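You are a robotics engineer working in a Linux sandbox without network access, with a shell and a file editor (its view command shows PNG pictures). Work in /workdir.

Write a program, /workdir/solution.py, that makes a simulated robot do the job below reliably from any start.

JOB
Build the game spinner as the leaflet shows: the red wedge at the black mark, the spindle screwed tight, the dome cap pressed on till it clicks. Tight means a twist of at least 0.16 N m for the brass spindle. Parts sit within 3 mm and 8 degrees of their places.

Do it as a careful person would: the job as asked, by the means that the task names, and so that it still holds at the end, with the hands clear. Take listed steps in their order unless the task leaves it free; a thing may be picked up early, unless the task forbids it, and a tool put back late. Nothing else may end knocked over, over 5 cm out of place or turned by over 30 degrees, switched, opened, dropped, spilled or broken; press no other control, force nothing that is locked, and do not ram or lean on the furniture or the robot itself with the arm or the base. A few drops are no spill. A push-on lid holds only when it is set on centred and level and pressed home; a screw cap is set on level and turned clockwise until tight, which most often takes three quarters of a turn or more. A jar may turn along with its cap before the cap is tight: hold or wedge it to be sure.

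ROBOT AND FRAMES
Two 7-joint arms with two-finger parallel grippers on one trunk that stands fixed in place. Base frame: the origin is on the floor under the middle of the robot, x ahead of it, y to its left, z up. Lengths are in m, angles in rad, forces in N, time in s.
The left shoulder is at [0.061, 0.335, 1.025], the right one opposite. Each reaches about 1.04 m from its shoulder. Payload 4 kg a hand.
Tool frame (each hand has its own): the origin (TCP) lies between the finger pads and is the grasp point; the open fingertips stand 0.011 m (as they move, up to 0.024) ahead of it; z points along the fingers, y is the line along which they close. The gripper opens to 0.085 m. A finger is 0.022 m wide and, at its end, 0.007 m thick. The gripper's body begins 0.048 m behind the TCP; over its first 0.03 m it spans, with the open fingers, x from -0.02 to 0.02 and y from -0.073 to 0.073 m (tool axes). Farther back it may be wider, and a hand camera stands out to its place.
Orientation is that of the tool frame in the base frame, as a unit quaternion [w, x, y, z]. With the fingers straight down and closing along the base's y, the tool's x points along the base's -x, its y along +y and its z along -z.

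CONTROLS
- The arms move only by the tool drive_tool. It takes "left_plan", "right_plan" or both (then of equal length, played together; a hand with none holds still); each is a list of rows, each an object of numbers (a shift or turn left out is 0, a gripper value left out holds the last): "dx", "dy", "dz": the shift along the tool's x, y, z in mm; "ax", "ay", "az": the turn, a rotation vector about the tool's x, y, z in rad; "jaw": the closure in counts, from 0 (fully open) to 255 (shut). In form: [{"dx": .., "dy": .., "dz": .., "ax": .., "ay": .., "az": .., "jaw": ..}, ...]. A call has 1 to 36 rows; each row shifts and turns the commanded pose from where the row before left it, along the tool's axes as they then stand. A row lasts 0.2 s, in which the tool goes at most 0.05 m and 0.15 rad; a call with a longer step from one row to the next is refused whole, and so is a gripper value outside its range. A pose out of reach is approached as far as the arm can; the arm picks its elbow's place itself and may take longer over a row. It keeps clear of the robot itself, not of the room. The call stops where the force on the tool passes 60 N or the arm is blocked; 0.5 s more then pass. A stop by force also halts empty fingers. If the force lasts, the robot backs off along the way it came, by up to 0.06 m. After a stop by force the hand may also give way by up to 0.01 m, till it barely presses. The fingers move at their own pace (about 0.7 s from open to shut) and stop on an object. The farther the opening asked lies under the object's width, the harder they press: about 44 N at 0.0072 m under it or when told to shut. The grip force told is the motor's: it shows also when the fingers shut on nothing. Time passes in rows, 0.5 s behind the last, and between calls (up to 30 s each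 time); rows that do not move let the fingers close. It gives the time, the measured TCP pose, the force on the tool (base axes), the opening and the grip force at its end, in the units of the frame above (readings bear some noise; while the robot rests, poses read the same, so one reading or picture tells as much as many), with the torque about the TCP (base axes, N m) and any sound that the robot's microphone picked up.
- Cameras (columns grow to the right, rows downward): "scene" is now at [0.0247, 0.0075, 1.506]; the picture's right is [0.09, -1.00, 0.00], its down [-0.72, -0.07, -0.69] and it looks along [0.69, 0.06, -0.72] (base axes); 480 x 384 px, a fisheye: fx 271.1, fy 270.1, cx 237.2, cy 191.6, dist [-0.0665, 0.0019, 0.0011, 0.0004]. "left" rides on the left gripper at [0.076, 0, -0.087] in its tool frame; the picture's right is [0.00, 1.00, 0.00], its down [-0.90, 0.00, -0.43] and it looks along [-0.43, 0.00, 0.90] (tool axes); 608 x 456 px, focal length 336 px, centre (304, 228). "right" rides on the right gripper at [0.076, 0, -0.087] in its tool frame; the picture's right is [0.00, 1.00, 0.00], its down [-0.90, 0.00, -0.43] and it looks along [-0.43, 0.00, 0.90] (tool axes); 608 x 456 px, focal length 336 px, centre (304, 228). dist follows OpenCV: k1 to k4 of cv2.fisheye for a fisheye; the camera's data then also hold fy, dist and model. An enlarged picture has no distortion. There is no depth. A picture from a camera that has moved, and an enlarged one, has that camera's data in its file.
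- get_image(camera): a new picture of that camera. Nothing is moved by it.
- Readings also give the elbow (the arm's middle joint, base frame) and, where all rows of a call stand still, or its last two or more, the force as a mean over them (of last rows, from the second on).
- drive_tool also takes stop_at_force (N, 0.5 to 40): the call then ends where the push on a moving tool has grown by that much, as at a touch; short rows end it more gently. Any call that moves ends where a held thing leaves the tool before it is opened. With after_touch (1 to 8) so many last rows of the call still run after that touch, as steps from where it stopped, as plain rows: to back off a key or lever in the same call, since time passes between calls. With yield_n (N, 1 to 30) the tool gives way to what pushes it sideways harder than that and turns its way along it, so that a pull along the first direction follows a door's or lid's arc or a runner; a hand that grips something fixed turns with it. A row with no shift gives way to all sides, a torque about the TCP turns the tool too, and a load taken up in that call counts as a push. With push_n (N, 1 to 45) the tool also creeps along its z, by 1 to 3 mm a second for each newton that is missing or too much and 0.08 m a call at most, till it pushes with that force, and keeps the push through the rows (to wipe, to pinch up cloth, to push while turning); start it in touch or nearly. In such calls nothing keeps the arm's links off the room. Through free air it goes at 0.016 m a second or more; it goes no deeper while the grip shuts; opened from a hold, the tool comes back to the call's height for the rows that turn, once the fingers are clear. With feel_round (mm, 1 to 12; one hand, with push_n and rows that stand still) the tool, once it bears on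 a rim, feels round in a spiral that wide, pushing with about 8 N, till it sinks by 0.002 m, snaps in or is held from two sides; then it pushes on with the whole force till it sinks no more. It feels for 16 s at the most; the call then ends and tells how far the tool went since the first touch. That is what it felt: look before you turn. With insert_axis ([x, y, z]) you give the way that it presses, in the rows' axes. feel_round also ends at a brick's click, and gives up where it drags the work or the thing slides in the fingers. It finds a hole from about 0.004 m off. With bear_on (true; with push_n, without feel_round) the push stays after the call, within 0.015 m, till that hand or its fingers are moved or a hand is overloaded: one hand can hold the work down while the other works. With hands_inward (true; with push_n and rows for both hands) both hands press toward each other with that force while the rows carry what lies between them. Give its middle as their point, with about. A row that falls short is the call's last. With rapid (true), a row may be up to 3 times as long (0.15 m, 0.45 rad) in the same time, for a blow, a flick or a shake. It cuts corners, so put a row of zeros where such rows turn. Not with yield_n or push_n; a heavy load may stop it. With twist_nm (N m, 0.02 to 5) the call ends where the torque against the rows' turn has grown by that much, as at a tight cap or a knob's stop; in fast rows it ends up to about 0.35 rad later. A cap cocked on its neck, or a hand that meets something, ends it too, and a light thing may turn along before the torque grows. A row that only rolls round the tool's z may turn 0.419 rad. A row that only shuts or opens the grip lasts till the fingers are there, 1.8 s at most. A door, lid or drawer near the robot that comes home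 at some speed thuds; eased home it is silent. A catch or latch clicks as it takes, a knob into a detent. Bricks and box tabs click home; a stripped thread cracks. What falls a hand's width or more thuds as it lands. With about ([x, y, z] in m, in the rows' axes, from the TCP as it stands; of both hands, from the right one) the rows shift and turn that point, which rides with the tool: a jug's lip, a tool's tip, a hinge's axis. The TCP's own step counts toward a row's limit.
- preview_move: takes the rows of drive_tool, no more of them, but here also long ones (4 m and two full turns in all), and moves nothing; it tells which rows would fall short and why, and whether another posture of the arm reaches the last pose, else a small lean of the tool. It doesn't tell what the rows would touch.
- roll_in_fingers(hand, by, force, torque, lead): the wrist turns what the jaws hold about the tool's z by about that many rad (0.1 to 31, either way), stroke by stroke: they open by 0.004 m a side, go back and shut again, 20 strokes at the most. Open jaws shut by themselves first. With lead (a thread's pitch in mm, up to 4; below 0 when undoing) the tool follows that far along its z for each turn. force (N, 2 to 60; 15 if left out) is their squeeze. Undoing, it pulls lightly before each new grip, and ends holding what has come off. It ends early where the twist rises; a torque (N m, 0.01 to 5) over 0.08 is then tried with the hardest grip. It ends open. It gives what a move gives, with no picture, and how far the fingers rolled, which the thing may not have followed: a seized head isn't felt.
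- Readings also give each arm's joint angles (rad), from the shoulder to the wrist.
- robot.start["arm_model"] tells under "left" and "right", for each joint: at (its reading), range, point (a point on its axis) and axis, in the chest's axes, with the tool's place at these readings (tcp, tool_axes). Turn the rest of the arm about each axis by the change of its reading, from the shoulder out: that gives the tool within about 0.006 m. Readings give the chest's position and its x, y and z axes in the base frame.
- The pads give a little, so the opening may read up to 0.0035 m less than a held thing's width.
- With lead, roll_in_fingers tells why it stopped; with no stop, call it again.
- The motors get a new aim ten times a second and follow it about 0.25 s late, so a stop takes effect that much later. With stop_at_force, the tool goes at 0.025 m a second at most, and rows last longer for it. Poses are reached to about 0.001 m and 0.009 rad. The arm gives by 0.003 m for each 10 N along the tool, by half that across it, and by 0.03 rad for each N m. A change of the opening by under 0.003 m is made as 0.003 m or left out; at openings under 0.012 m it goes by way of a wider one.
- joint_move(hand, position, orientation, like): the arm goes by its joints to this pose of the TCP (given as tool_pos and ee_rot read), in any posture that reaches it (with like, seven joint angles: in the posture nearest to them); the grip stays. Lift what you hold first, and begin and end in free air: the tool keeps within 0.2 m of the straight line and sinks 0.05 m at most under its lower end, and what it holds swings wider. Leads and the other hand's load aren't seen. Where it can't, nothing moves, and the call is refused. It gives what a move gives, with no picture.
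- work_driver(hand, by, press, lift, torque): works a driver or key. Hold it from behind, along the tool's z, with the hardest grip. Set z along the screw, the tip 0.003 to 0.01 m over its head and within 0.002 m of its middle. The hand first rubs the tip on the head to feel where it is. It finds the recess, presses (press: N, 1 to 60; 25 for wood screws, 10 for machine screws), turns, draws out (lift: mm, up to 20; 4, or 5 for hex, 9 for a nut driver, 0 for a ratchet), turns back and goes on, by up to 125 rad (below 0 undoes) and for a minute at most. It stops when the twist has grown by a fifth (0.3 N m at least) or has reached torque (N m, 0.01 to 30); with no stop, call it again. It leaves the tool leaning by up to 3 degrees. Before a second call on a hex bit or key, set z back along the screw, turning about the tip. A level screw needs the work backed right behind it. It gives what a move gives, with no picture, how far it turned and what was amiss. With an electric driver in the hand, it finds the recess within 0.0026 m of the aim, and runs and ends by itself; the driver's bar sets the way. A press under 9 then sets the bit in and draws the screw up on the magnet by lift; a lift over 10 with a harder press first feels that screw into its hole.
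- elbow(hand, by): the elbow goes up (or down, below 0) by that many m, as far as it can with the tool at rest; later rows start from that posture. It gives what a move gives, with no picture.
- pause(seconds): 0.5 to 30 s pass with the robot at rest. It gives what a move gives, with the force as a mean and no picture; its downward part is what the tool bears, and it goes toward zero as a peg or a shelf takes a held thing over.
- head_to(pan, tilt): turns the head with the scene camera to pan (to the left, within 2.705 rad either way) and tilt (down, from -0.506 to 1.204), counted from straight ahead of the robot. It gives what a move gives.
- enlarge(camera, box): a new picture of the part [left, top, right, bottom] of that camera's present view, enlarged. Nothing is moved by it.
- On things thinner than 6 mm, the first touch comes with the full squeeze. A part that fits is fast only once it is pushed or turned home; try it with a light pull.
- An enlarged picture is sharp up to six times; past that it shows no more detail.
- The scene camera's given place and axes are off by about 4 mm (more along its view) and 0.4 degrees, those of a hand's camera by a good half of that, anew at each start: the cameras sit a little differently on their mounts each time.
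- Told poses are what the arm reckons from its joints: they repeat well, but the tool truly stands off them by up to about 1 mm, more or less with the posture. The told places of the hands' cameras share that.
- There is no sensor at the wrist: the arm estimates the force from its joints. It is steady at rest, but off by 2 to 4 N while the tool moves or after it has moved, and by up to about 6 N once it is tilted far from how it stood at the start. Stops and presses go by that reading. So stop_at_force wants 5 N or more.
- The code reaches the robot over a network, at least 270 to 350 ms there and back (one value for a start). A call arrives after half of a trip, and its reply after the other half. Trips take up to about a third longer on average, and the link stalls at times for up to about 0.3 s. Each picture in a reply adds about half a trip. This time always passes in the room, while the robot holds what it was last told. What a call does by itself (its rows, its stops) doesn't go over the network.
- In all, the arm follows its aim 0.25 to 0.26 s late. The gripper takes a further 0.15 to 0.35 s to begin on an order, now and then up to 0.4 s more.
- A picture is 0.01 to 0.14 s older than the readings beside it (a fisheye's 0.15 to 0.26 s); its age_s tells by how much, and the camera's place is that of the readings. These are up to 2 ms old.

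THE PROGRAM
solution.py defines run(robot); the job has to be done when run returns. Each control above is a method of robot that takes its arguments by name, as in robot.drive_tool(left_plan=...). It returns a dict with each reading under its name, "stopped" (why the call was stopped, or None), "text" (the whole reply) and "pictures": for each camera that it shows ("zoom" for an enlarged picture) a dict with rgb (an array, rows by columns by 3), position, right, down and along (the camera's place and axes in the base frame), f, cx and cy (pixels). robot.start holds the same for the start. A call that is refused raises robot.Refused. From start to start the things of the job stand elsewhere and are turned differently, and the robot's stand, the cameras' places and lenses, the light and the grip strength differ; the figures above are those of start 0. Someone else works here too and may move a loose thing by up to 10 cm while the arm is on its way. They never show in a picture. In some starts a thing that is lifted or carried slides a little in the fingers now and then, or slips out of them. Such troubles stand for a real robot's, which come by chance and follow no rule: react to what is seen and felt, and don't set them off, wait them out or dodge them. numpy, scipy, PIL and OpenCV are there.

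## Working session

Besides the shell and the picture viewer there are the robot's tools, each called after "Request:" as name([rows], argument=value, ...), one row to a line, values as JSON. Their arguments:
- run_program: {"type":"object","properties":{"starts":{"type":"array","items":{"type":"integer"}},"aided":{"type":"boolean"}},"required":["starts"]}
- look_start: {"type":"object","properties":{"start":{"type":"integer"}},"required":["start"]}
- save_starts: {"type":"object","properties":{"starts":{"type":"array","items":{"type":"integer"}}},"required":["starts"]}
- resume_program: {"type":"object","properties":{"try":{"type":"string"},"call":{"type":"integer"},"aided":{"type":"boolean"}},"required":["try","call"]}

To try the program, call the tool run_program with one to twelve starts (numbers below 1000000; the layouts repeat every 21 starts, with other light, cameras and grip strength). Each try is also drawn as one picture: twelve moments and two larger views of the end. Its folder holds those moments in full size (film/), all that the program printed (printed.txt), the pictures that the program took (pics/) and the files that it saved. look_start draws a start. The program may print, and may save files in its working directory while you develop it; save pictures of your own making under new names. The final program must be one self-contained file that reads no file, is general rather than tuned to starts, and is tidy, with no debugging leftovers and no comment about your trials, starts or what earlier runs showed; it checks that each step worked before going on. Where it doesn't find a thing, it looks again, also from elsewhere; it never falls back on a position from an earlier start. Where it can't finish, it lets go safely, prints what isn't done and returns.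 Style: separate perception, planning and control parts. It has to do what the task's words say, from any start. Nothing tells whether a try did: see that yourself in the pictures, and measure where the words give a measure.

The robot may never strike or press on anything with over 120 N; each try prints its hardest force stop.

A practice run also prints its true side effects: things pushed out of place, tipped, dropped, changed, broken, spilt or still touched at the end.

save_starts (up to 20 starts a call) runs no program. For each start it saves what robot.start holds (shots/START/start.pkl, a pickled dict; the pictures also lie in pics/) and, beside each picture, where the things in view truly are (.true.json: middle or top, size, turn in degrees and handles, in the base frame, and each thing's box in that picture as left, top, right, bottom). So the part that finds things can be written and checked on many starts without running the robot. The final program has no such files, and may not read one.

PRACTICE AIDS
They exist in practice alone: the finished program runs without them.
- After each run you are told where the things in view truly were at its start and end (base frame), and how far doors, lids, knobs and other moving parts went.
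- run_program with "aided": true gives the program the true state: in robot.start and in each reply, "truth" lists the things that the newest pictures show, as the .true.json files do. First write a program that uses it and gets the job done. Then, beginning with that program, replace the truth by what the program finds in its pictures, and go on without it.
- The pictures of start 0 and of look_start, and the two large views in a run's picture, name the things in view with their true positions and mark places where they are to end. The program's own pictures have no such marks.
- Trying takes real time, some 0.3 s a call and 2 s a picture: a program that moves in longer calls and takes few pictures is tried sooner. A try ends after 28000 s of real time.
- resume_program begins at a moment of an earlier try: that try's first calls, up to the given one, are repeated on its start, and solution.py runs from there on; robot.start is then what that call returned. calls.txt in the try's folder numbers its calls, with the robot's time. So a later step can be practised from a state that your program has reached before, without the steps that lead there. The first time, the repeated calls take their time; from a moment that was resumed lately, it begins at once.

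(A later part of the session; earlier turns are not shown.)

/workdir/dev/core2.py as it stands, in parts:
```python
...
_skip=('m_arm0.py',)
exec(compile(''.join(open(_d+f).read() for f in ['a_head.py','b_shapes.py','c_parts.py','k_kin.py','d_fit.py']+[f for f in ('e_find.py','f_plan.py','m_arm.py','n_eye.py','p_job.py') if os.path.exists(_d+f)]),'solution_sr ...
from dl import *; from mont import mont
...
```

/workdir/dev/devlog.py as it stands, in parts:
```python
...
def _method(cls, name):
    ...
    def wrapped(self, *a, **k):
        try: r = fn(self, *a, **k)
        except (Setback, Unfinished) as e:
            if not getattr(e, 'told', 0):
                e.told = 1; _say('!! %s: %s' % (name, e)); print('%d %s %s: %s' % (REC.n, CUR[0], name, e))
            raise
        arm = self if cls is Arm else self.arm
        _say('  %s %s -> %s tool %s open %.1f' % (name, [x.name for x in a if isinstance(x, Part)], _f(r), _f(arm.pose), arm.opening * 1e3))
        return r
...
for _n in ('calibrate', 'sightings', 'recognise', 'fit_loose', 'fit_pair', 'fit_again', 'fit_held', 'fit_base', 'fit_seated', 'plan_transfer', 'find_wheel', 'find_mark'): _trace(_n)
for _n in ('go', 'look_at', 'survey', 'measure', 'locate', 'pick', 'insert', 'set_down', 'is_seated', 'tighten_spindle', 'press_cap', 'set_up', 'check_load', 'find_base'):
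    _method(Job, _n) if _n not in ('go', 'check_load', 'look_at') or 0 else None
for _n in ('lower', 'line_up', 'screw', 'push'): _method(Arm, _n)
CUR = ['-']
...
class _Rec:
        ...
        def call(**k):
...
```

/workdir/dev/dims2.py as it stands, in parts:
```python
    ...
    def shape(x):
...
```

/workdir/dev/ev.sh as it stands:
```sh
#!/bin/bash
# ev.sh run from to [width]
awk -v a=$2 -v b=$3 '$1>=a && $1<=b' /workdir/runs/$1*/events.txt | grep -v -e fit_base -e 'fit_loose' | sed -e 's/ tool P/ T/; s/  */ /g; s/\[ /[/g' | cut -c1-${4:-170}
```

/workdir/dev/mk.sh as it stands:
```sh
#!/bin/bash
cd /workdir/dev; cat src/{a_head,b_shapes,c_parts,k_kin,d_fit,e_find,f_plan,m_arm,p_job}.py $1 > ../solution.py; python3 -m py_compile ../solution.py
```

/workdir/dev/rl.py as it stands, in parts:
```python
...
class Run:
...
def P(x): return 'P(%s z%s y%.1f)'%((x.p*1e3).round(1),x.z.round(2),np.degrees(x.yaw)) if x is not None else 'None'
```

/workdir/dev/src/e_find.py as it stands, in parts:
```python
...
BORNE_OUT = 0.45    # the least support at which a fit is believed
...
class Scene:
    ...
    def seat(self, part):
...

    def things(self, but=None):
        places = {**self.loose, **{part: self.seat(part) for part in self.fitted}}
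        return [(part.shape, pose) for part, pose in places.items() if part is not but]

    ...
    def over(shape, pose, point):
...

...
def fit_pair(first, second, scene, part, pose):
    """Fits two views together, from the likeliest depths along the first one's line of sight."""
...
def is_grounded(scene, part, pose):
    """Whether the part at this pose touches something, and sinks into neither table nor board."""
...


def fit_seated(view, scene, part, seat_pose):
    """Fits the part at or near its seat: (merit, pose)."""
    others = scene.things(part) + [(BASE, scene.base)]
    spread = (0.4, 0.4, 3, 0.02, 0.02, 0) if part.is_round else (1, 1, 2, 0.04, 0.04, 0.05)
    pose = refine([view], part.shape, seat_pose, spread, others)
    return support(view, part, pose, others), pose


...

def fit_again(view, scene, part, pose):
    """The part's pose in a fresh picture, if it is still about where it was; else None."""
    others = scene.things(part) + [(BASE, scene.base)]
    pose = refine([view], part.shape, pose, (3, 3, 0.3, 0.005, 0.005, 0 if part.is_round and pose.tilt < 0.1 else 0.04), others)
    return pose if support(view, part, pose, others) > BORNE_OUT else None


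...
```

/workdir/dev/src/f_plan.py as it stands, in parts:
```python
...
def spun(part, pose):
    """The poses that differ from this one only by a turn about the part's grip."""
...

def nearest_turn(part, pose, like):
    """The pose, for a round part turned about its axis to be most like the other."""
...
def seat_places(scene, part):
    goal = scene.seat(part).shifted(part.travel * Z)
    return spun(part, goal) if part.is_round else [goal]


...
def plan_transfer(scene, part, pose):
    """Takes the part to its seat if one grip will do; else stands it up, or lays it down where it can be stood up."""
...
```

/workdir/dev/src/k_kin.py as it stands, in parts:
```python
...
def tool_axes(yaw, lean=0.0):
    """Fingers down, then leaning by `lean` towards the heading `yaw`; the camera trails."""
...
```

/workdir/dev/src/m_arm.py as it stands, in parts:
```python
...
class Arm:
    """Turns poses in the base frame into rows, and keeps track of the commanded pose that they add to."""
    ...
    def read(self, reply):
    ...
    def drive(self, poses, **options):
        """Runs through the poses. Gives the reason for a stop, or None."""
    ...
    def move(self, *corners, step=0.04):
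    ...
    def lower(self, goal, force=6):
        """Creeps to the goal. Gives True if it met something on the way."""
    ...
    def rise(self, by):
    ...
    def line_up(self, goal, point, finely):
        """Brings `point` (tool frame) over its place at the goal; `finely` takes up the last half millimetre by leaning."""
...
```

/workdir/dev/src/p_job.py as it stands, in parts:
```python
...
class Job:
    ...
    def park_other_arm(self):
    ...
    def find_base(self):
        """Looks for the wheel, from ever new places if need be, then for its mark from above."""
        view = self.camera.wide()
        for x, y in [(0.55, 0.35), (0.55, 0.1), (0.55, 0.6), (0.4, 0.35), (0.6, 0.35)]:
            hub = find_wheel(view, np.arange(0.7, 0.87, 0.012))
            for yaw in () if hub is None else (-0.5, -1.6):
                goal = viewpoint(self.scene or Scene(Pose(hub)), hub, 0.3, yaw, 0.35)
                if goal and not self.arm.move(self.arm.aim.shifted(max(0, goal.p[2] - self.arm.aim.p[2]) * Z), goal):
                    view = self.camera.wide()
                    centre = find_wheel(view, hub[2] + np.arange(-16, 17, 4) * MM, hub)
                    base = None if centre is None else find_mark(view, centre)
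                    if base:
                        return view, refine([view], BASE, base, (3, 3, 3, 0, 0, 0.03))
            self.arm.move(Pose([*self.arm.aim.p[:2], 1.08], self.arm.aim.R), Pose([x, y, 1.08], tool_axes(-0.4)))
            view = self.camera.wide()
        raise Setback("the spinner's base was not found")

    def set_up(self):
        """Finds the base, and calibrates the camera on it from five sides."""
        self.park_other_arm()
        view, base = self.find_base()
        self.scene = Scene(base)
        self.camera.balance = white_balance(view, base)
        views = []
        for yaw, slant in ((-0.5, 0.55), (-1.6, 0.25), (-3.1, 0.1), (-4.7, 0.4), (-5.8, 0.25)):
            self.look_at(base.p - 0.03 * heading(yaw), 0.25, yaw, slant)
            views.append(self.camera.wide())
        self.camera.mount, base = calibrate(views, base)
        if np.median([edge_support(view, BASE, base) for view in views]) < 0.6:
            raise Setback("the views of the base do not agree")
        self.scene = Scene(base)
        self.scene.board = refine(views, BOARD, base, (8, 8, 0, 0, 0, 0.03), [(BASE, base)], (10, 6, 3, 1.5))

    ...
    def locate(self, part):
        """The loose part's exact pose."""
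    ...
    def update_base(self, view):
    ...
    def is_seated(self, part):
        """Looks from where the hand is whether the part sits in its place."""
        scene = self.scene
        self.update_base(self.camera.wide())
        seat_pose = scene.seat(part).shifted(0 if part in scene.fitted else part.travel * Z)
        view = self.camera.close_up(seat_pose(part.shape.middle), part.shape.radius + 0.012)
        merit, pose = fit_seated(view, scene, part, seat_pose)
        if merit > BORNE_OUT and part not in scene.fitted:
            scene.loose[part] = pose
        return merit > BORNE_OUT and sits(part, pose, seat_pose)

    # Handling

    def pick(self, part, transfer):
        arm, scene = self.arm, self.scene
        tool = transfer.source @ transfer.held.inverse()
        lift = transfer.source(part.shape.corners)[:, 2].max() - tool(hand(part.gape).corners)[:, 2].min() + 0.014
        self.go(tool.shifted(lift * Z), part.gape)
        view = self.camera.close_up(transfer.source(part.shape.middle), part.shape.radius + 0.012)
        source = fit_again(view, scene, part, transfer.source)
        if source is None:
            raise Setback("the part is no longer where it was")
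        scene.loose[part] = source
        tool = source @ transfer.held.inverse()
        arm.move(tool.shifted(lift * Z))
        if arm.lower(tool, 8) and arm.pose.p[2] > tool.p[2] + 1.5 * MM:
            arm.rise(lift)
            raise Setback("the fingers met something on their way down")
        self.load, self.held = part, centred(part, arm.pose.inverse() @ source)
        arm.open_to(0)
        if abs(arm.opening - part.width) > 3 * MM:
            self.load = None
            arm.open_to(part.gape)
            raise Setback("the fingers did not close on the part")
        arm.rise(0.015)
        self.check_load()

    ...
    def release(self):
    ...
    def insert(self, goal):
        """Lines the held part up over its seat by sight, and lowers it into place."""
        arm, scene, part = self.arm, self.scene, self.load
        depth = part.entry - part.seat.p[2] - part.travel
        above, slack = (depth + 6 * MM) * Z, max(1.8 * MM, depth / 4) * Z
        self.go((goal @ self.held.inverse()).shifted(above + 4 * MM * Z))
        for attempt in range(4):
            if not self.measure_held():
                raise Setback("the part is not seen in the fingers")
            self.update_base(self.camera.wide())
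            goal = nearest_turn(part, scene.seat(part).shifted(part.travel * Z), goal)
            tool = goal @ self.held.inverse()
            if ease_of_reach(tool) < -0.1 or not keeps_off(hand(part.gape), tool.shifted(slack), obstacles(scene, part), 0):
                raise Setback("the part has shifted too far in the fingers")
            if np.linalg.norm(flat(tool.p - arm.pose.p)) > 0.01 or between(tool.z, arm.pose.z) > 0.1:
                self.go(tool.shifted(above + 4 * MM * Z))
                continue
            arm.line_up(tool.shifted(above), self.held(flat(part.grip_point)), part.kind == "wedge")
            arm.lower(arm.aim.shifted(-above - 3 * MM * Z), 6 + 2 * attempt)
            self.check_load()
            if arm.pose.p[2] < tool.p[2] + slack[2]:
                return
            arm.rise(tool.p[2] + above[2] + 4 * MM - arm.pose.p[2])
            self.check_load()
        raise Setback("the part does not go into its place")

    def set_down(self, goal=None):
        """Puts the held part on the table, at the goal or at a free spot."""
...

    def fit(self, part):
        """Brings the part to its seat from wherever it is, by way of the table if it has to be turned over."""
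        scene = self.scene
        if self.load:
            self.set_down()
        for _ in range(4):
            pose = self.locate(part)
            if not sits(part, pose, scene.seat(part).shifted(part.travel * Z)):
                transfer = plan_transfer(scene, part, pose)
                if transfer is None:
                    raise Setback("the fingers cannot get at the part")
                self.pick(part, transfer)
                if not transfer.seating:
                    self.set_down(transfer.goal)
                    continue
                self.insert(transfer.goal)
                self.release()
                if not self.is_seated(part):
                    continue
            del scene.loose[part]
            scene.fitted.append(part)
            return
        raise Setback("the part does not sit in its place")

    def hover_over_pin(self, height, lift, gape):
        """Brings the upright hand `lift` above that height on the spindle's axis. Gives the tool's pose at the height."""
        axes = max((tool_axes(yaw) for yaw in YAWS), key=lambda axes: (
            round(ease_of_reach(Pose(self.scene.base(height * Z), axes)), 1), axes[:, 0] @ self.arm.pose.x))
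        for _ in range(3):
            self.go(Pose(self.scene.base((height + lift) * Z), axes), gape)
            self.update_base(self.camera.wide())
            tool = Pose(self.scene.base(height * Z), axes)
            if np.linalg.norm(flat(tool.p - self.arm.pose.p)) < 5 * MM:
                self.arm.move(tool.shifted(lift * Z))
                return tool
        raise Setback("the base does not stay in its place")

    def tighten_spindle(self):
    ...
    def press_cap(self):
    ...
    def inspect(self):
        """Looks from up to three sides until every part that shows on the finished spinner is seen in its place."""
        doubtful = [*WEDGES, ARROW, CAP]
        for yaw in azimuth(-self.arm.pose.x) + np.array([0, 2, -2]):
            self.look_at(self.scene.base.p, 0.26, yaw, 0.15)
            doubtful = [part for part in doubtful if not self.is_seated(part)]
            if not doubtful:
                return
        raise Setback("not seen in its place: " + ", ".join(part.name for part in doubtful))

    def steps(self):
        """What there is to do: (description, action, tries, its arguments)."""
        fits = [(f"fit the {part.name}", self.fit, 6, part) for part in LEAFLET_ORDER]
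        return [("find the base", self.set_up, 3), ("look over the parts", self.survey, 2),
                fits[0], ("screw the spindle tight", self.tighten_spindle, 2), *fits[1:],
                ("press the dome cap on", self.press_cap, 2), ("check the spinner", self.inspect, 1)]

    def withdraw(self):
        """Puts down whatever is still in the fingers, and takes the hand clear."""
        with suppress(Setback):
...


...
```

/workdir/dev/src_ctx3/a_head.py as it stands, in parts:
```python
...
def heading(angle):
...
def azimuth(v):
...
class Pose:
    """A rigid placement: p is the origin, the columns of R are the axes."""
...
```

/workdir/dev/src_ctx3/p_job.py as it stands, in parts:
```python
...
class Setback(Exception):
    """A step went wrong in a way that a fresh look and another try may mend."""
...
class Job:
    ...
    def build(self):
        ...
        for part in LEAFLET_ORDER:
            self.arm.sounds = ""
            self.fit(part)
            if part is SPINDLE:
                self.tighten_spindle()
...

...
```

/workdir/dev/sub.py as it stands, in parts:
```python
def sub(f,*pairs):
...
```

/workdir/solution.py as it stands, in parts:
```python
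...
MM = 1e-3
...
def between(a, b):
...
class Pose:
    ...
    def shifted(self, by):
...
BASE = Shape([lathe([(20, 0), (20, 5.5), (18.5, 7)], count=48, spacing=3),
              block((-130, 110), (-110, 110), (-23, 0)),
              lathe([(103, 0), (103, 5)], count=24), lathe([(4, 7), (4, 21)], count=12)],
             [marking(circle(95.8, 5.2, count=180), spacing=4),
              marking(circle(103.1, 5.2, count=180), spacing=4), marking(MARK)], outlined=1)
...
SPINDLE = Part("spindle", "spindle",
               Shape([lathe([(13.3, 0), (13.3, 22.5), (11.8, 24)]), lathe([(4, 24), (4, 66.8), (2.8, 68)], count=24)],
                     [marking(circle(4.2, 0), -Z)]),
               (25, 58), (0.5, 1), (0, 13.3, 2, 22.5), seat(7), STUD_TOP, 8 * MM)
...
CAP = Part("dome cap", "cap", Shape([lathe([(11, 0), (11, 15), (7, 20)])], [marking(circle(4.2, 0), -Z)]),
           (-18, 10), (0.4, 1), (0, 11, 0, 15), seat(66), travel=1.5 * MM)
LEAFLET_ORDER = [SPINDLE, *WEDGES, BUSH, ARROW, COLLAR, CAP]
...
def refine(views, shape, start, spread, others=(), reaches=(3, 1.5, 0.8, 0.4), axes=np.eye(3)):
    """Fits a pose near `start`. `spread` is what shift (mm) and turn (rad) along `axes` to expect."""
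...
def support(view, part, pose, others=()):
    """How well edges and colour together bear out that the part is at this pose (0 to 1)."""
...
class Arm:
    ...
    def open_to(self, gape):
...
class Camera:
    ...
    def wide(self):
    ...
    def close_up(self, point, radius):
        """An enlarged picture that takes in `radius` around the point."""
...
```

```bash
cd /workdir/dev; python3 - <<'E'
from sub import sub
sub('e_find.py',
("def fit_seated(","def fit_again",'''def fit_seated(view, scene, part):
    """Fits the part at or near its seat: (merit, pose)."""
    others = scene.things(part) + [(BASE, scene.base)]
    spread = (0.4, 0.4, 3, 0.02, 0.02, 0) if part.is_round else (1, 1, 2, 0.04, 0.04, 0.05)
    pose = refine([view], part.shape, scene.target(part), spread, others)
    return support(view, part, pose, others), pose


'''),
("    def things(self, but=None):",'''    def target(self, part):
        """Where the part should be now: a loose one has yet to be screwed or pressed home."""
        return self.seat(part).shifted(0 if part in self.fitted else part.travel * Z)

    def sits(self, part, pose):
        """Whether the pose is well within what the job allows, between the target and the seat."""
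        seat_pose, target = self.seat(part), self.target(part)
        miss = pose(part.shape.middle) - seat_pose(part.shape.middle)
        miss -= np.clip(miss[2], 0, target.p[2] - seat_pose.p[2]) * Z
        tilt = min(pose.tilt, np.pi - pose.tilt) if part.kind == "ring" else pose.tilt
        return np.linalg.norm(miss) < 2 * MM and tilt < 0.05 and (part.is_round or between(pose.x, seat_pose.x) < 0.07)

    def things(self, but=None):'''),
)
sub('f_plan.py',("    goal = scene.seat(part).shifted(part.travel * Z)\n    return spun(part, goal) if part.is_round else [goal]","    return spun(part, scene.target(part)) if part.is_round else [scene.target(part)]"))
sub('p_job.py',
("        self.park_other_arm()\n        view, base","        view, base"),
("        seat_pose = scene.seat(part).shifted(0 if","    # Handling",'''        view = self.camera.close_up(scene.target(part)(part.shape.middle), part.shape.radius + 0.012)
        merit, pose = fit_seated(view, scene, part)
        if merit > BORNE_OUT and part not in scene.fitted:
            scene.loose[part] = pose
        return merit > BORNE_OUT and scene.sits(part, pose)

'''),
("        arm.open_to(0)\n","        arm.sounds = \"\"\n        arm.open_to(0)\n"),
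("nearest_turn(part, scene.seat(part).shifted(part.travel * Z), goal)","nearest_turn(part, scene.target(part), goal)"),
("    def fit(self, part):","    def hover_over_pin",'''    def bring_to_seat(self, part):
        """Takes the part from wherever it is to its seat, by way of the table if it has to be turned over."""
        for _ in range(4):
            pose = self.locate(part)
            if self.scene.sits(part, pose):
                return
            transfer = plan_transfer(self.scene, part, pose)
            if transfer is None:
                raise Setback("the fingers cannot get at the part")
            self.pick(part, transfer)
            if transfer.seating:
                self.insert(transfer.goal)
                self.release()
                if self.is_seated(part):
                    return
            else:
                self.set_down(transfer.goal)
        raise Setback("the part does not sit in its place")

    def fit(self, part):
        scene = self.scene
        if self.load:
            self.set_down()
        if part in scene.fitted:
            scene.fitted.remove(part)
            scene.loose[part] = scene.target(part)
        self.bring_to_seat(part)
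        del scene.loose[part]
        scene.fitted.append(part)
        if part is SPINDLE:
            self.tighten_spindle()
        if part is CAP:
            self.press_cap()

'''),
("            doubtful = [part for part in doubtful if not self.is_seated(part)]\n",'''            view = self.camera.wide()
            self.update_base(view)
            poses = {part: fit_again(view, self.scene, part, self.scene.seat(part)) for part in doubtful}
            doubtful = [part for part, pose in poses.items() if not (pose and self.scene.sits(part, pose))]
'''),
("    def steps(self):","    def withdraw",'''    def steps(self):
        """What there is to do: (description, action, number of tries, the action's arguments)."""
        verbs = {SPINDLE: "screw in", CAP: "press on"}
        return [("park the right arm", self.park_other_arm, 1), ("find the base", self.set_up, 3),
                ("look over the parts", self.survey, 2),
                *((f"{verbs.get(part, 'fit')} the {part.name}", self.fit, 6, part) for part in LEAFLET_ORDER),
                ("check the spinner", self.inspect, 1)]

'''),
)
sub('/workdir/dev/devlog.py',("except (Setback, Unfinished) as e","except Setback as e"),
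("'set_up', 'check_load', 'find_base'):","'set_up', 'check_load', 'find_base', 'inspect', 'bring_to_seat', 'hover_over_pin'):"),
("'screw', 'push'):","'screw', 'push', 'unfold'):"))
E
./mk.sh devlog.py; python3 -m pyflakes ../solution.py 2>&1 | head; cat > t13.py <<'E'
from rl import *
r=Run('015_start16')
for c in r.calls:
    if c[1]=='fit_pair':
        a,res=r.call(c[0],'fit_pair')
        if a[3].kind!='wedge':
            m,p=fit_pair(*a); print(c[0],a[3].name,'old %.2f new %.2f'%(res[0],m),P(p),is_grounded(a[2],a[3],p))
for n in ('015_start0','015_start7','015_start12'):
  r=Run(n)
  for c in r.calls:
    if c[1]=='fit_pair':
        a,res=r.call(c[0],'fit_pair')
        if a[3].kind!='wedge':
            m,p=fit_pair(*a); print(n,c[0],a[3].name,'old %.2f new %.2f'%(res[0],m),P(p),is_grounded(a[2],a[3],p))
E
python3 t13.py | sed 's/  */ /g'
```

```text
python3.13: No module named pyflakes
54 spindle old 0.80 new 0.80 P([401.3 281.1 764. ] z[0.95 0.3 0.04] y-59.6) True
357 bush old 0.19 new 0.13 P([781.9 469.8 769.5] z[-0.18 0.98 0.13] y91.4) False
370 bush old 0.02 new 0.01 P([702.5 465.5 785.3] z[0.95 0. 0.31] y-0.4) True
406 bush old 0.13 new 0.05 P([774. 387.3 759.7] z[1. 0. 0.04] y22.8) True
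429 bush old 0.50 new 0.30 P([769.4 455.1 765.7] z[ 0.86 -0. 0.51] y0.2) False
441 bush old 0.20 new 0.18 P([788.3 461.1 762.6] z[-0.26 0.93 0.26] y97.7) True
503 bush old 0.26 new 0.23 P([589.2 369.6 795.9] z[ 0.9 0.44 -0.04] y-160.5) True
528 bush old 0.70 new 0.70 P([387.8 373.5 750. ] z[0. 0. 1.] y-0.1) True
578 collar old 0.94 new 0.66 P([425.2 355.7 760.1] z[ 1. -0.04 -0. ] y88.1) True
595 collar old 0.55 new 0.45 P([363.7 398.2 761.7] z[ 0.01 -1. -0. ] y1.0) True
015_start0 286 bush old 0.92 new 0.92 P([536.3 342.6 758.5] z[-0.67 0. 0.74] y156.2) True
015_start7 66 spindle old 0.86 new 0.86 P([469. 240.7 764.8] z[-0.59 -0.81 -0.01] y107.5) True
015_start12 78 spindle old 0.82 new 0.82 P([417.6 217.5 763.3] z[ 0.61 0.79 -0. ] y146.6) True
015_start12 486 bush old 0.81 new 0.81 P([794.7 311.5 757.1] z[ 0.61 -0.01 0.79] y-1.5) True
```

```bash
cd /workdir/dev; cat t_spot.py; time timeout 500 python3 t_spot.py 2>&1 | tail -30 | cut -c1-200
```

```text
from core2 import *
import pickle,time
C=pickle.load(open('cal007.pkl','rb'))
for s in (C if len(sys.argv)<2 else map(int,sys.argv[1:])):
    log,pics=load('../runs/007_start%d'%s); c=C[s]; th=start_truth(s)
    V={p['tag']:View(p['pic'],0.0853,Pose(c[0],c[1]),c[4]) for p in pics}
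    scene=Scene(Pose(c[2],c[3])); out=[]; T=time.time()
    scene.board=refine([V['board']],BOARD,scene.base,(5,5,0,0,0,0.03),[(BASE,scene.base)],(6,3,1.5))
    print(s)
    for p in WEDGES: scene.loose[p]=true_pose(p,th)
    for part in [ARROW,SPINDLE,CAP,BUSH,COLLAR]:
        tc=np.array(th[tname(part)]['centre']); o=part.name[:6]; tm=1
        for tag in ('board','front','back'):
            v=V[tag]
            if not v.shows(np.array([tc]))[0]: continue
            t=time.time(); S=sightings(v,scene,part,False); t=time.time()-t
            rank=[i for i,p in enumerate(S) if np.linalg.norm(p-tc)<0.02]
            o+=' %s:%s/%d(%.0fs)'%(tag[0:2],rank[0] if rank else '-',len(S),t)
            if rank:
                m,pose=recognise(v,scene,part,S[rank[0]],0.01)
                if pose is not None:
                    o+=' m%.2f tilt %d/%d'%(m,np.degrees(pose.tilt),th[tname(part)]['tilt']); scene.loose[part]=pose
        print('  ',o)
    print('  total',round(time.time()-T))
   collar bo:0/14(12s) m0.86 tilt 0/0 fr:0/14(13s) m0.72 tilt 0/0
  total 86
12
   arrow bo:0/14(12s) m0.62 tilt 0/0
   spindl bo:0/14(14s) m0.59 tilt 91/90 fr:0/3(3s) m0.77 tilt 90/90
   dome c fr:0/1(1s) m0.43 tilt 0/0
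   bush bo:4/14(12s) m0.24 tilt 91/39 ba:0/13(10s) m0.32 tilt 86/39
   collar bo:0/14(13s) m0.87 tilt 0/0
  total 68
16
   arrow bo:0/14(15s) m0.77 tilt 0/0
   spindl bo:0/14(16s) m0.66 tilt 87/88 fr:0/3(3s) m0.61 tilt 86/88
   dome c fr:0/1(1s) m0.81 tilt 3/0
   bush bo:0/14(12s) m0.91 tilt 11/0 fr:0/14(12s) m0.82 tilt 0/0
   collar bo:2/14(13s) m0.49 tilt 0/90 fr:1/14(12s) m0.45 tilt 41/90
  total 86
19
   arrow bo:0/14(12s) m0.74 tilt 0/0
   spindl bo:0/14(14s) m0.82 tilt 98/90 fr:0/4(5s) m0.65 tilt 101/90
   dome c bo:0/5(3s) m0.73 tilt 0/0 fr:0/1(1s) m0.68 tilt 0/0
   bush bo:0/14(12s) m0.75 tilt 0/0 ba:0/14(11s) m0.69 tilt 0/0
   collar bo:0/14(10s) m0.96 tilt 0/0 fr:0/14(12s) m0.73 tilt 12/0
  total 83
20
   arrow bo:0/14(12s) m0.66 tilt 0/0
   spindl bo:0/14(14s) m0.59 tilt 91/90 fr:0/7(7s) m0.59 tilt 104/90
   dome c bo:0/5(2s) m0.76 tilt 0/0 fr:0/1(1s) m0.60 tilt 0/0
   bush bo:0/14(12s) m0.77 tilt 17/0 fr:1/14(12s) m0.55 tilt 0/0
   collar fr:0/14(13s) m0.66 tilt 0/0
  total 75
real	8m5.090s
user	7m38.595s
sys	0m0.557s
```

```bash
cd /workdir/dev; ./mk.sh devlog.py; wc -l ../solution.py; grep -n "Unfinished\|within_reach\|find_place\|away_from" ../solution.py
```

```text
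1641 ../solution.py
```

Request:
run_program(starts=[56,58,61,62])

```text
start 56: the program ran to its end; ended at 1021 s after 386 calls; force stops 0; side effects: none; picture: runs/016_start56/film.png
truly, at the start (base frame, m): spinner base middle [0.7, 0.366, 0.783], turned -91.0 degrees; red game wedge middle [0.695, 0.538, 0.774], turned -91.0 degrees; teal game wedge middle [0.795, 0.193, 0.774], turned -91.0 degrees; yellow game wedge middle [0.689, 0.098, 0.774], turned -91.0 degrees; purple game wedge middle [0.801, 0.633, 0.774], turned -91.0 degrees; green game wedge middle [0.794, 0.097, 0.774], turned -91.0 degrees; pink game wedge middle [0.69, 0.194, 0.774], turned -91.0 degrees; blue game wedge middle [0.8, 0.537, 0.774], turned -91.0 degrees; orange game wedge middle [0.696, 0.634, 0.774], turned -91.0 degrees; nylon bush middle [0.487, 0.311, 0.755], turned -174.0 degrees; spinner arrow middle [0.588, 0.59, 0.767], turned -91.0 degrees; top collar middle [0.452, 0.263, 0.754], turned -106.0 degrees; brass spindle middle [0.515, 0.303, 0.763], turned -176.0 degrees; dome cap middle [0.474, 0.084, 0.76], turned -42.0 degrees; spinner board middle [0.695, 0.366, 0.755], turned -91.0 degrees
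truly, at the end (base frame, m): spinner base middle [0.7, 0.366, 0.783], turned -91.0 degrees; red game wedge middle [0.653, 0.366, 0.796], turned 89.0 degrees; teal game wedge middle [0.669, 0.407, 0.796], turned 44.0 degrees; yellow game wedge middle [0.711, 0.424, 0.796], turned -1.0 degrees; purple game wedge middle [0.752, 0.406, 0.796], turned -46.0 degrees; green game wedge middle [0.768, 0.365, 0.796], turned -91.0 degrees; pink game wedge middle [0.751, 0.324, 0.796], turned -136.0 degrees; blue game wedge middle [0.71, 0.308, 0.796], turned 179.0 degrees; orange game wedge middle [0.669, 0.325, 0.796], turned 134.0 degrees; nylon bush middle [0.71, 0.365, 0.82], turned -160.0 degrees; spinner arrow middle [0.71, 0.365, 0.831], turned -91.0 degrees; top collar middle [0.711, 0.365, 0.842], turned -92.0 degrees; brass spindle middle [0.71, 0.366, 0.825], turned -98.0 degrees; dome cap middle [0.71, 0.366, 0.86], turned 1.0 degrees; spinner board middle [0.695, 0.366, 0.755], turned -91.0 degrees; spinner leaflet middle [0.984, 0.37, 0.883], turned -90.0 degrees
385 dome cap inspect: there is no place to look from
Stopped: there is no place to look from. Not done: check the spinner.
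cpu 205 s

start 58: the program ran to its end; ended at 772 s after 241 calls; force stops 0; side effects: none; picture: runs/016_start58/film.png
truly, at the start (base frame, m): spinner base middle [0.595, 0.37, 0.783], turned -90.0 degrees; red game wedge middle [0.587, 0.542, 0.774], turned -90.0 degrees; teal game wedge middle [0.692, 0.198, 0.774], turned -90.0 degrees; yellow game wedge middle [0.587, 0.102, 0.774], turned -90.0 degrees; purple game wedge middle [0.692, 0.638, 0.774], turned -90.0 degrees; green game wedge middle [0.692, 0.102, 0.774], turned -90.0 degrees; pink game wedge middle [0.587, 0.198, 0.774], turned -90.0 degrees; blue game wedge middle [0.692, 0.542, 0.774], turned -90.0 degrees; orange game wedge middle [0.587, 0.638, 0.774], turned -90.0 degrees; nylon bush middle [0.388, 0.373, 0.755], turned 101.0 degrees; spinner arrow middle [0.48, 0.592, 0.767], turned -90.0 degrees; top collar middle [0.43, 0.355, 0.76], turned 87.0 degrees; brass spindle middle [0.434, 0.291, 0.765], turned -150.0 degrees; dome cap middle [0.295, 0.249, 0.76], turned 177.0 degrees; spinner board middle [0.59, 0.37, 0.755], turned -90.0 degrees; spinner leaflet middle [0.865, 0.467, 0.883], turned -90.0 degrees
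truly, at the end (base frame, m): spinner base middle [0.595, 0.37, 0.783], turned -90.0 degrees; red game wedge middle [0.547, 0.371, 0.796], turned 90.0 degrees; teal game wedge middle [0.564, 0.411, 0.796], turned 45.0 degrees; yellow game wedge middle [0.605, 0.428, 0.796], turned 0.0 degrees; purple game wedge middle [0.647, 0.411, 0.796], turned -45.0 degrees; green game wedge middle [0.692, 0.102, 0.774], turned -90.0 degrees; pink game wedge middle [0.587, 0.198, 0.774], turned -90.0 degrees; blue game wedge middle [0.605, 0.313, 0.796], turned -180.0 degrees; orange game wedge middle [0.563, 0.329, 0.796], turned 135.0 degrees; spinner arrow middle [0.48, 0.592, 0.767], turned -90.0 degrees; brass spindle middle [0.605, 0.37, 0.825], turned -80.0 degrees; dome cap middle [0.295, 0.249, 0.76], turned 177.0 degrees; spinner board middle [0.59, 0.37, 0.755], turned -90.0 degrees; spinner leaflet middle [0.865, 0.467, 0.883], turned -90.0 degrees
237 blue wedge insert: the part does not go into its place
237 blue wedge set_down: there is no place to put the part down
237 blue wedge set_down: there is no place to put the part down
237 blue wedge set_down: there is no place to put the part down
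237 blue wedge set_down: there is no place to put the part down
237 blue wedge set_down: there is no place to put the part down
Stopped: there is no place to put the part down. Not done: fit the blue wedge, fit the pink wedge, fit the green wedge, fit the bush, fit the arrow, fit the collar, press on the dome cap, check the spinner.
237 blue wedge set_down: there is no place to put the part down
237 blue wedge set_down: there is no place to put the part down
cpu 191 s

start 61: the program ran to its end; ended at 1060 s after 401 calls; force stops 0; side effects: none; picture: runs/016_start61/film.png
truly, at the start (base frame, m): spinner base middle [0.645, 0.37, 0.783], turned -90.0 degrees; red game wedge middle [0.601, 0.54, 0.774], turned -11.0 degrees; teal game wedge middle [0.742, 0.198, 0.774], turned -90.0 degrees; yellow game wedge middle [0.637, 0.102, 0.774], turned -90.0 degrees; purple game wedge middle [0.742, 0.638, 0.774], turned -90.0 degrees; green game wedge middle [0.742, 0.102, 0.774], turned -90.0 degrees; pink game wedge middle [0.637, 0.198, 0.774], turned -90.0 degrees; blue game wedge middle [0.742, 0.542, 0.774], turned -90.0 degrees; orange game wedge middle [0.637, 0.638, 0.774], turned -90.0 degrees; nylon bush middle [0.805, 0.286, 0.755], turned -86.0 degrees; spinner arrow middle [0.53, 0.592, 0.767], turned -90.0 degrees; top collar middle [0.458, 0.15, 0.754], turned -29.0 degrees; brass spindle middle [0.433, 0.243, 0.763], turned 136.0 degrees; dome cap middle [0.53, 0.079, 0.771], turned -90.0 degrees; spinner board middle [0.64, 0.37, 0.755], turned -90.0 degrees
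truly, at the end (base frame, m): spinner base middle [0.645, 0.37, 0.783], turned -90.0 degrees; red game wedge middle [0.597, 0.371, 0.796], turned 90.0 degrees; teal game wedge middle [0.614, 0.411, 0.796], turned 45.0 degrees; yellow game wedge middle [0.656, 0.429, 0.796], turned 0.0 degrees; purple game wedge middle [0.697, 0.411, 0.796], turned -45.0 degrees; green game wedge middle [0.714, 0.37, 0.796], turned -91.0 degrees; pink game wedge middle [0.696, 0.329, 0.796], turned -135.0 degrees; blue game wedge middle [0.655, 0.313, 0.796], turned 180.0 degrees; orange game wedge middle [0.614, 0.329, 0.796], turned 135.0 degrees; nylon bush middle [0.656, 0.37, 0.82], turned 154.0 degrees; spinner arrow middle [0.655, 0.371, 0.831], turned -90.0 degrees; top collar middle [0.656, 0.371, 0.842], turned 0.0 degrees; brass spindle middle [0.655, 0.37, 0.825], turned -87.0 degrees; dome cap middle [0.655, 0.37, 0.86], turned -59.0 degrees; spinner board middle [0.64, 0.37, 0.755], turned -90.0 degrees; spinner leaflet middle [0.934, 0.37, 0.883], turned -90.0 degrees
400 dome cap inspect: there is no place to look from
Stopped: there is no place to look from. Not done: check the spinner.
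cpu 212 s

start 62: the program ran to its end; ended at 1089 s after 402 calls; force stops 0; side effects: none; picture: runs/016_start62/film.png
truly, at the start (base frame, m): spinner base middle [0.715, 0.364, 0.783], turned -88.0 degrees; red game wedge middle [0.703, 0.536, 0.774], turned -88.0 degrees; teal game wedge middle [0.817, 0.195, 0.774], turned -88.0 degrees; yellow game wedge middle [0.714, 0.096, 0.774], turned -88.0 degrees; purple game wedge middle [0.805, 0.635, 0.774], turned -88.0 degrees; green game wedge middle [0.819, 0.099, 0.774], turned -88.0 degrees; pink game wedge middle [0.712, 0.192, 0.774], turned -88.0 degrees; blue game wedge middle [0.8, 0.54, 0.774], turned 165.0 degrees; orange game wedge middle [0.7, 0.632, 0.774], turned -88.0 degrees; nylon bush middle [0.5, 0.437, 0.755], turned 129.0 degrees; spinner arrow middle [0.594, 0.583, 0.767], turned -88.0 degrees; top collar middle [0.388, 0.206, 0.754], turned 82.0 degrees; brass spindle middle [0.55, 0.284, 0.774], turned 157.0 degrees; dome cap middle [0.608, 0.07, 0.771], turned -88.0 degrees; spinner board middle [0.71, 0.364, 0.755], turned -88.0 degrees
truly, at the end (base frame, m): spinner base middle [0.715, 0.364, 0.783], turned -89.0 degrees; red game wedge middle [0.667, 0.363, 0.796], turned 91.0 degrees; teal game wedge middle [0.683, 0.404, 0.796], turned 46.0 degrees; yellow game wedge middle [0.724, 0.422, 0.796], turned 2.0 degrees; purple game wedge middle [0.765, 0.406, 0.796], turned -43.0 degrees; green game wedge middle [0.783, 0.365, 0.796], turned -89.0 degrees; pink game wedge middle [0.767, 0.324, 0.796], turned -134.0 degrees; blue game wedge middle [0.727, 0.306, 0.796], turned -179.0 degrees; orange game wedge middle [0.685, 0.322, 0.796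], turned 136.0 degrees; nylon bush middle [0.725, 0.363, 0.82], turned 116.0 degrees; spinner arrow middle [0.725, 0.364, 0.831], turned -89.0 degrees; top collar middle [0.725, 0.363, 0.842], turned -52.0 degrees; brass spindle middle [0.725, 0.364, 0.825], turned 42.0 degrees; dome cap middle [0.725, 0.364, 0.86], turned -71.0 degrees; spinner board middle [0.71, 0.364, 0.755], turned -88.0 degrees; spinner leaflet middle [0.984, 0.37, 0.883], turned -90.0 degrees
401 dome cap inspect: there is no place to look from
Stopped: there is no place to look from. Not done: check the spinner.
cpu 241 s
```

```bash
cd /workdir/dev; ./ev.sh 016_start58 205 241 200 | grep -v recognise | head -50; python3 t11.py 016_start58 016_start56 016_start61 016_start62 | sed 's/  */ /g' | cut -c1-130
```

```text
 206 fit_again ['blue wedge'] -> P([633.7 541.8 761.2] z[-0. -0. 1.] y0.1) (0.0s)
 208 lower [] -> False T([697.3 541.6 795. ] z[0. 0. -1.] y-60.1) open 26.5
 210 pick ['blue wedge'] -> None T([698.1 541.7 810.8] z[0. 0. -1.] y-60.1) open 14.0
 213 fit_held ['blue wedge'] -> P([-30.5 55.8 31.5] z[0. 0. -1.] y-61.0) (1.7s)
 217 line_up [] -> None T([606.6 306.4 828.5] z[-0.02 0.01 -1. ] y-150.4) open 14.0
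 218 lower [] -> True T([606. 306.6 819.2] z[-0.02 0.01 -1. ] y-150.4) open 14.0
 220 fit_held ['blue wedge'] -> P([-30.6 55.6 31.6] z[0. 0.01 -1. ] y-60.9) (0.1s)
 224 line_up [] -> None T([606.1 306.8 828.8] z[-0.01 0.01 -1. ] y-150.1) open 14.0
 225 lower [] -> True T([605.5 306.3 819.5] z[-0. 0.01 -1. ] y-150.2) open 14.0
 227 fit_held ['blue wedge'] -> P([-30.6 55.6 31.6] z[0. 0.01 -1. ] y-60.8) (0.2s)
 230 line_up [] -> None T([606.6 307. 829.2] z[-0.03 0.02 -1. ] y-150.1) open 14.0
 231 lower [] -> True T([606.6 306.2 821.4] z[-0.02 0.03 -1. ] y-150.1) open 14.0
 233 fit_held ['blue wedge'] -> P([-30.6 55.6 31.6] z[0. 0.01 -1. ] y-60.8) (0.1s)
 235 line_up [] -> None T([606. 306.6 829.2] z[-0.01 0.01 -1. ] y-150.2) open 14.0
 236 lower [] -> True T([605.4 306.3 818.5] z[0. 0.01 -1. ] y-150.5) open 14.0
 237 !! insert: the part does not go into its place
 237 ==== blue wedge
 237 !! set_down: there is no place to put the part down
 237 ==== blue wedge
 237 !! set_down: there is no place to put the part down
 237 ==== blue wedge
 237 !! set_down: there is no place to put the part down
 237 ==== blue wedge
 237 !! set_down: there is no place to put the part down
 237 ==== blue wedge
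 237 !! set_down: there is no place to put the part down
 237 !! set_down: there is no place to put the part down
 237 !! set_down: there is no place to put the part down
 238 lower [] -> True T([605.8 306.4 815.4] z[-0.01 0.01 -1. ] y-150.5) open 14.0
016_start58
 114 purp hy-104 aim knob [-0.1 0.1] tip y 0.1 end [ 0.5 -0.7 0.7] F [ 0.9 -0.3 1.8] stop
 135 yell hy-150 aim knob [0.1 0.2] tip y -0.2 end [-0.1 0.3 0.7] F [ 0.1 -0.4 1.1] stop
 155 teal hy-134 aim knob [-0.1 -0.1] tip y 0.2 end [-0.1 0.3 -0.2] F [-1.3 -0.1 2.9] stop
 175 red hy-104 aim knob [-0.4 -0.1] tip y -0.3 end [0.4 0.3 0.4] F [-0.3 -0.6 1.2] stop
 197 oran hy-104 aim knob [0.2 0. ] tip y 0.1 end [0.1 0.4 0. ] F [-0.3 -0.1 1.8] stop
 218 blue hy -60 aim knob [0.2 0.2] tip y 0.2 end [ 0. -0.5 4.7] F [1.3 0.8 1.8] stop
 225 + blue hy -60 aim knob [-0.2 0.1] tip y -0.0 end [ 0.3 -0.3 5. ] F [0.8 0.7 2.5] stop
 231 + blue hy -60 aim knob [-0.6 0. ] tip y -0.1 end [0.1 0.1 6.9] F [0.1 1.3 1.9] stop
 236 + blue hy -60 aim knob [-0. -0.1] tip y -0.1 end [ 0.5 -0.4 4.1] F [-1. 1.7 0.8] stop
 238 + blue hy -60 aim knob [ 0.5 -0.5] tip y -0.2 end [ 0.4 -0.3 1. ] F [0.1 2.1 0.4] stop
016_start56
 133 purp hy 46 aim knob [ 0.2 -0.1] tip y 0.0 end [ 0.6 -0.2 -0.1] F [-2.3 2.5 4.7] 
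 152 yell hy-149 aim knob [-0.1 0.1] tip y 0.1 end [ 0.3 -0.4 0.6] F [ 0.5 -0.4 0.7] stop
 171 teal hy -46 aim knob [-0.2 0.1] tip y 0.2 end [-0.4 0.2 5.1] F [ 1.8 -0.8 0.2] stop
 176 + teal hy -46 aim knob [-0.1 0.2] tip y 0.1 end [-0.1 0.2 5.2] F [2. 0.6 0.8] stop
 183 + teal hy -46 aim knob [-0.3 0.1] tip y 0.1 end [ 0.9 -0.4 1. ] F [ 1.6 -2. 6.2] 
 202 red hy-104 aim knob [ 0.3 -0.1] tip y -0.1 end [-0.5 -0.1 0.1] F [ 0. -2.1 1.5] stop
 223 oran hy-105 aim knob [-0. -0.1] tip y -0.1 end [0.1 0.5 0.9] F [-2.2 -1.2 0.9] stop
 245 blue hy 0 aim knob [ 0. -0.1] tip y -0.2 end [-0.1 0.1 0.7] F [-1.4 -0.6 1.1] stop
 265 pink hy-104 aim knob [-0.2 -0.2] tip y -0.0 end [-0.3 0.7 0.9] F [-1.5 0. 2.3] stop
 283 gree hy -14 aim knob [ 0.1 -0. ] tip y -0.1 end [0.3 0.4 0.8] F [0.2 2.1 3.5] 
016_start61
 147 purp hy 46 aim knob [-0.1 0.1] tip y -0.1 end [-0.3 -1. -0.1] F [1.2 1.1 3.3] 
 169 yell hy-149 aim knob [0.1 0. ] tip y 0.2 end [-0.3 -0.1 1. ] F [-1.1 -0.6 1.5] stop
 192 teal hy-149 aim knob [-0. 0.] tip y 0.2 end [-0.3 0.4 0.9] F [ 1.4 -1. 1.3] stop
 211 red hy-178 aim knob [-0.2 0. ] tip y 0.1 end [-0.6 0. 5.4] F [ 0.1 -1.1 1.6] stop
 218 + red hy-179 aim knob [ 0.3 -0.8] tip y -0.9 end [ 0.6 -0.2 0.9] F [ 2.2 -3.1 6.7] 
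 237 oran hy-104 aim knob [-0.1 -0. ] tip y 0.1 end [0.7 0. 0.3] F [-3. -0.9 -1.3] stop
 260 blue hy 75 aim knob [ 0.2 -0.4] tip y -0.6 end [-0.2 -0.2 0.4] F [-2.1 -1.4 3.7] 
 280 pink hy -90 aim knob [-0.1 0.2] tip y 0.2 end [-0.3 -0.2 0.5] F [-1.5 1.6 0.9] stop
 298 gree hy -60 aim knob [-0.1 0.1] tip y 0.1 end [ 0.2 -0. 4.8] F [1.3 4.5 0.8] stop
 303 + gree hy -60 aim knob [0.2 0.1] tip y 0.1 end [ 0.4 -0.2 0.3] F [-3.3 2.7 4.2] 
016_start62
 159 purp hy 0 aim knob [-0. 0.1] tip y -0.1 end [-0.4 0. 0.6] F [1.4 0.7 0. ] stop
 180 yell hy-149 aim knob [ 0.2 -0. ] tip y 0.1 end [ 0.8 -0.2 0.3] F [1.8 0.6 5.2] 
 201 teal hy -15 aim knob [-0.1 -0.9] tip y -1.0 end [ 0. -0.6 0.6] F [ 1. -0.5 1.6] stop
 219 red hy-119 aim knob [-0.1 0.1] tip y -0.2 end [-0.7 -0. 6.8] F [ 0.3 -0.1 0.5] stop
 226 + red hy-119 aim knob [ 0.1 -0.2] tip y -0.3 end [0.4 0.3 4.6] F [ 0.3 -0.1 -0.6] stop
 232 + red hy-119 aim knob [-0. -0.1] tip y -0.1 end [0.9 0.4 0.1] F [ 1.8 -0. 5. ] 
 250 oran hy-104 aim knob [-0.2 -0.2] tip y -0.3 end [-0.4 0.7 0.4] F [ 0.1 -1.1 5.7] 
 271 blue hy 89 aim knob [0.3 0.2] tip y 0.3 end [-0.6 0.1 0.9] F [-0.8 0.7 1. ] stop
 289 pink hy -30 aim knob [-0.1 0.3] tip y 0.5 end [-0. 0.4 1.1] F [-0.5 2.3 2.1] stop
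 308 gree hy -46 aim knob [-0.2 0.1] tip y -0.2 end [-0. 0.3 1.4] F [-0.1 0.7 6.3] 
[-0.014 -0.017 -0.051 0.031 1.354] [0.168 0.217 0.393 0.391 1.86 ]
```

```bash
cd /workdir/dev; cat > exp1.py <<'E'


def run(robot):
    np.set_printoptions(precision=1, suppress=True)
    arm = Arm(robot, "left"); arm.gape = 0
    arm.lower(arm.aim.shifted(-8 * MM * Z), 6)
    centre = Pose(arm.pose.p, tool_axes(azimuth(-arm.pose.x)))
    print('centre', centre.p * 1e3)
    rel = lambda: (arm.pose.p - centre.p) * 1e3
    def regrip():
        arm.open_to(0.026); arm.move(centre.shifted(-0.3 * MM * Z)); arm.open_to(0)
    regrip()
    for strategy in ('again', 'feel', 'wiggle'):
        for k in range(6):
            d = heading(k * np.pi / 3 + 0.2) * 1.3 * MM
            arm.move(centre.shifted(16 * MM * Z), step=0.005)
            arm.move(centre.shifted(14 * MM * Z + 3 * d)); arm.line_up(centre.shifted(14 * MM * Z + d), 0.034 * Z, False)
            a = rel()
            arm.lower(arm.aim.shifted(-17 * MM * Z), 6); b = rel(); txt = ''
            if b[2] > 1.5:
                if strategy == 'again':
                    arm.lower(arm.aim.shifted(-8 * MM * Z), 8)
                elif strategy == 'feel':
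                    r = robot.drive_tool(left_plan=[dict(jaw=255)] * 3, push_n=7, feel_round=2.5); txt = str(r['stopped'])[:90]; arm.read(r); arm.aim = arm.pose
                else:
                    arm.drive([arm.aim.shifted(1.6 * MM * heading(t)) for t in np.arange(0, 12.5, 0.8)] + [arm.aim], push_n=5)
                c = rel()
                print(strategy, k, a[:2], b, '->', c, txt)
                if c[2] > 1.5:
                    arm.move(arm.aim.shifted(10 * MM * Z), step=0.005); arm.move(centre.shifted(14 * MM * Z - 3 * d)); arm.line_up(centre.shifted(14 * MM * Z), 0.034 * Z, True)
                    arm.lower(arm.aim.shifted(-17 * MM * Z), 6)
                    if rel()[2] > 1.5: arm.lower(arm.aim.shifted(-8 * MM * Z), 8)
                    print('    back', rel())
                regrip()
            else:
                print(strategy, k, a[:2], b, 'in')
    arm.open_to(0.026); arm.rise(0.05)
E
./mk.sh exp1.py; sed -n 235,240p ../runs/016_start58/calls.txt | cut -c1-120
```

```text
235 755.2 s drive_tool
236 758.0 s drive_tool
237 759.4 s drive_tool
238 763.2 s drive_tool
239 764.7 s drive_tool
240 766.6 s drive_tool
```

Request:
resume_program(try="016_start58", call=236)

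```text
start 58: the program ran to its end; ended at 1040 s after 141 calls; force stops 0; side effects: none; picture: runs/017_start58/film.png
truly, at the start (base frame, m): spinner base middle [0.595, 0.37, 0.783], turned -90.0 degrees; red game wedge middle [0.587, 0.542, 0.774], turned -90.0 degrees; teal game wedge middle [0.692, 0.198, 0.774], turned -90.0 degrees; yellow game wedge middle [0.587, 0.102, 0.774], turned -90.0 degrees; purple game wedge middle [0.692, 0.638, 0.774], turned -90.0 degrees; green game wedge middle [0.692, 0.102, 0.774], turned -90.0 degrees; pink game wedge middle [0.587, 0.198, 0.774], turned -90.0 degrees; blue game wedge middle [0.692, 0.542, 0.774], turned -90.0 degrees; orange game wedge middle [0.587, 0.638, 0.774], turned -90.0 degrees; nylon bush middle [0.388, 0.373, 0.755], turned 101.0 degrees; spinner arrow middle [0.48, 0.592, 0.767], turned -90.0 degrees; top collar middle [0.43, 0.355, 0.76], turned 87.0 degrees; brass spindle middle [0.434, 0.291, 0.765], turned -150.0 degrees; dome cap middle [0.295, 0.249, 0.76], turned 177.0 degrees; spinner board middle [0.59, 0.37, 0.755], turned -90.0 degrees; spinner leaflet middle [0.865, 0.467, 0.883], turned -90.0 degrees
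truly, at the end (base frame, m): spinner base middle [0.593, 0.369, 0.783], turned -91.0 degrees; red game wedge middle [0.545, 0.37, 0.796], turned 89.0 degrees; teal game wedge middle [0.563, 0.411, 0.796], turned 44.0 degrees; yellow game wedge middle [0.603, 0.427, 0.796], turned -1.0 degrees; purple game wedge middle [0.645, 0.41, 0.796], turned -46.0 degrees; green game wedge middle [0.692, 0.102, 0.774], turned -90.0 degrees; pink game wedge middle [0.587, 0.198, 0.774], turned -90.0 degrees; blue game wedge middle [0.603, 0.311, 0.796], turned 179.0 degrees; orange game wedge middle [0.561, 0.329, 0.796], turned 134.0 degrees; nylon bush middle [0.388, 0.373, 0.755], turned 101.0 degrees; spinner arrow middle [0.48, 0.592, 0.767], turned -90.0 degrees; top collar middle [0.43, 0.355, 0.76], turned 87.0 degrees; brass spindle middle [0.603, 0.369, 0.825], turned -81.0 degrees; dome cap middle [0.295, 0.249, 0.76], turned 177.0 degrees; spinner board middle [0.59, 0.37, 0.755], turned -90.0 degrees; spinner leaflet middle [0.865, 0.467, 0.883], turned -90.0 degrees
centre [605.7 306.4 815.1]
again 0 [1.5 0.7] [1.7 0.5 5.1] -> [1.7 0.4 5. ] 
    back [ 0.2 -0.2  0.2]
again 1 [1.1 1.2] [0.3 0.6 0.4] in
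again 2 [-1.   1.8] [-0.2  0.8  0.4] in
again 3 [-1.9 -0.3] [-0.7 -0.2  0.3] in
again 4 [ 0.4 -1.5] [-0.7 -1.6  6. ] -> [-0.7 -1.5  5.9] 
    back [0.  0.1 0.1]
again 5 [ 1.  -1.2] [ 0.6 -0.4  0.3] in
feel 0 [1.4 0.2] [0.9 0.  4.1] -> [-0.4 -0.1  0.3] stopped in row 3 (left hand): it sank and bears again, or is held from two sides; the comm
feel 1 [0.7 1.4] [0.4 0.4 4.3] -> [0.  0.7 0.2] None
feel 2 [-0.6  1.4] [-0.3  1.4  0.2] in
feel 3 [-1.2 -0.5] [-0.3 -0.7  6. ] -> [-0.2  1.3  0.2] stopped in row 3 (left hand): it sank and bears again, or is held from two sides; the comm
feel 4 [-0.6 -1.3] [-0.6 -1.3  6.2] -> [-0.8  1.3  0.2] stopped in row 3 (left hand): it sank and bears again, or is held from two sides; the comm
feel 5 [ 1.2 -0.9] [ 1.2 -1.   5.9] -> [-0.2  1.4  0.1] stopped in row 3 (left hand): it sank and bears again, or is held from two sides; the comm
wiggle 0 [1.6 0.3] [1.1 0.7 4.7] -> [0.9 0.7 0.1] 
wiggle 1 [-0.2  1.3] [0.2 0.7 0.1] in
wiggle 2 [-0.6  1.3] [0.  1.3 0.2] in
wiggle 3 [-1.7 -0.5] [-0.7  0.7  0.2] in
wiggle 4 [-0.8 -1.5] [-0.5 -1.6  6. ] -> [-0.1  0.1  3.4] 
    back [0.  0.  0.5]
wiggle 5 [ 0.6 -1.4] [ 0.6 -1.3  6.1] -> [ 1.7 -1.1  6. ] 
    back [-0.6  0.5  0. ]
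```

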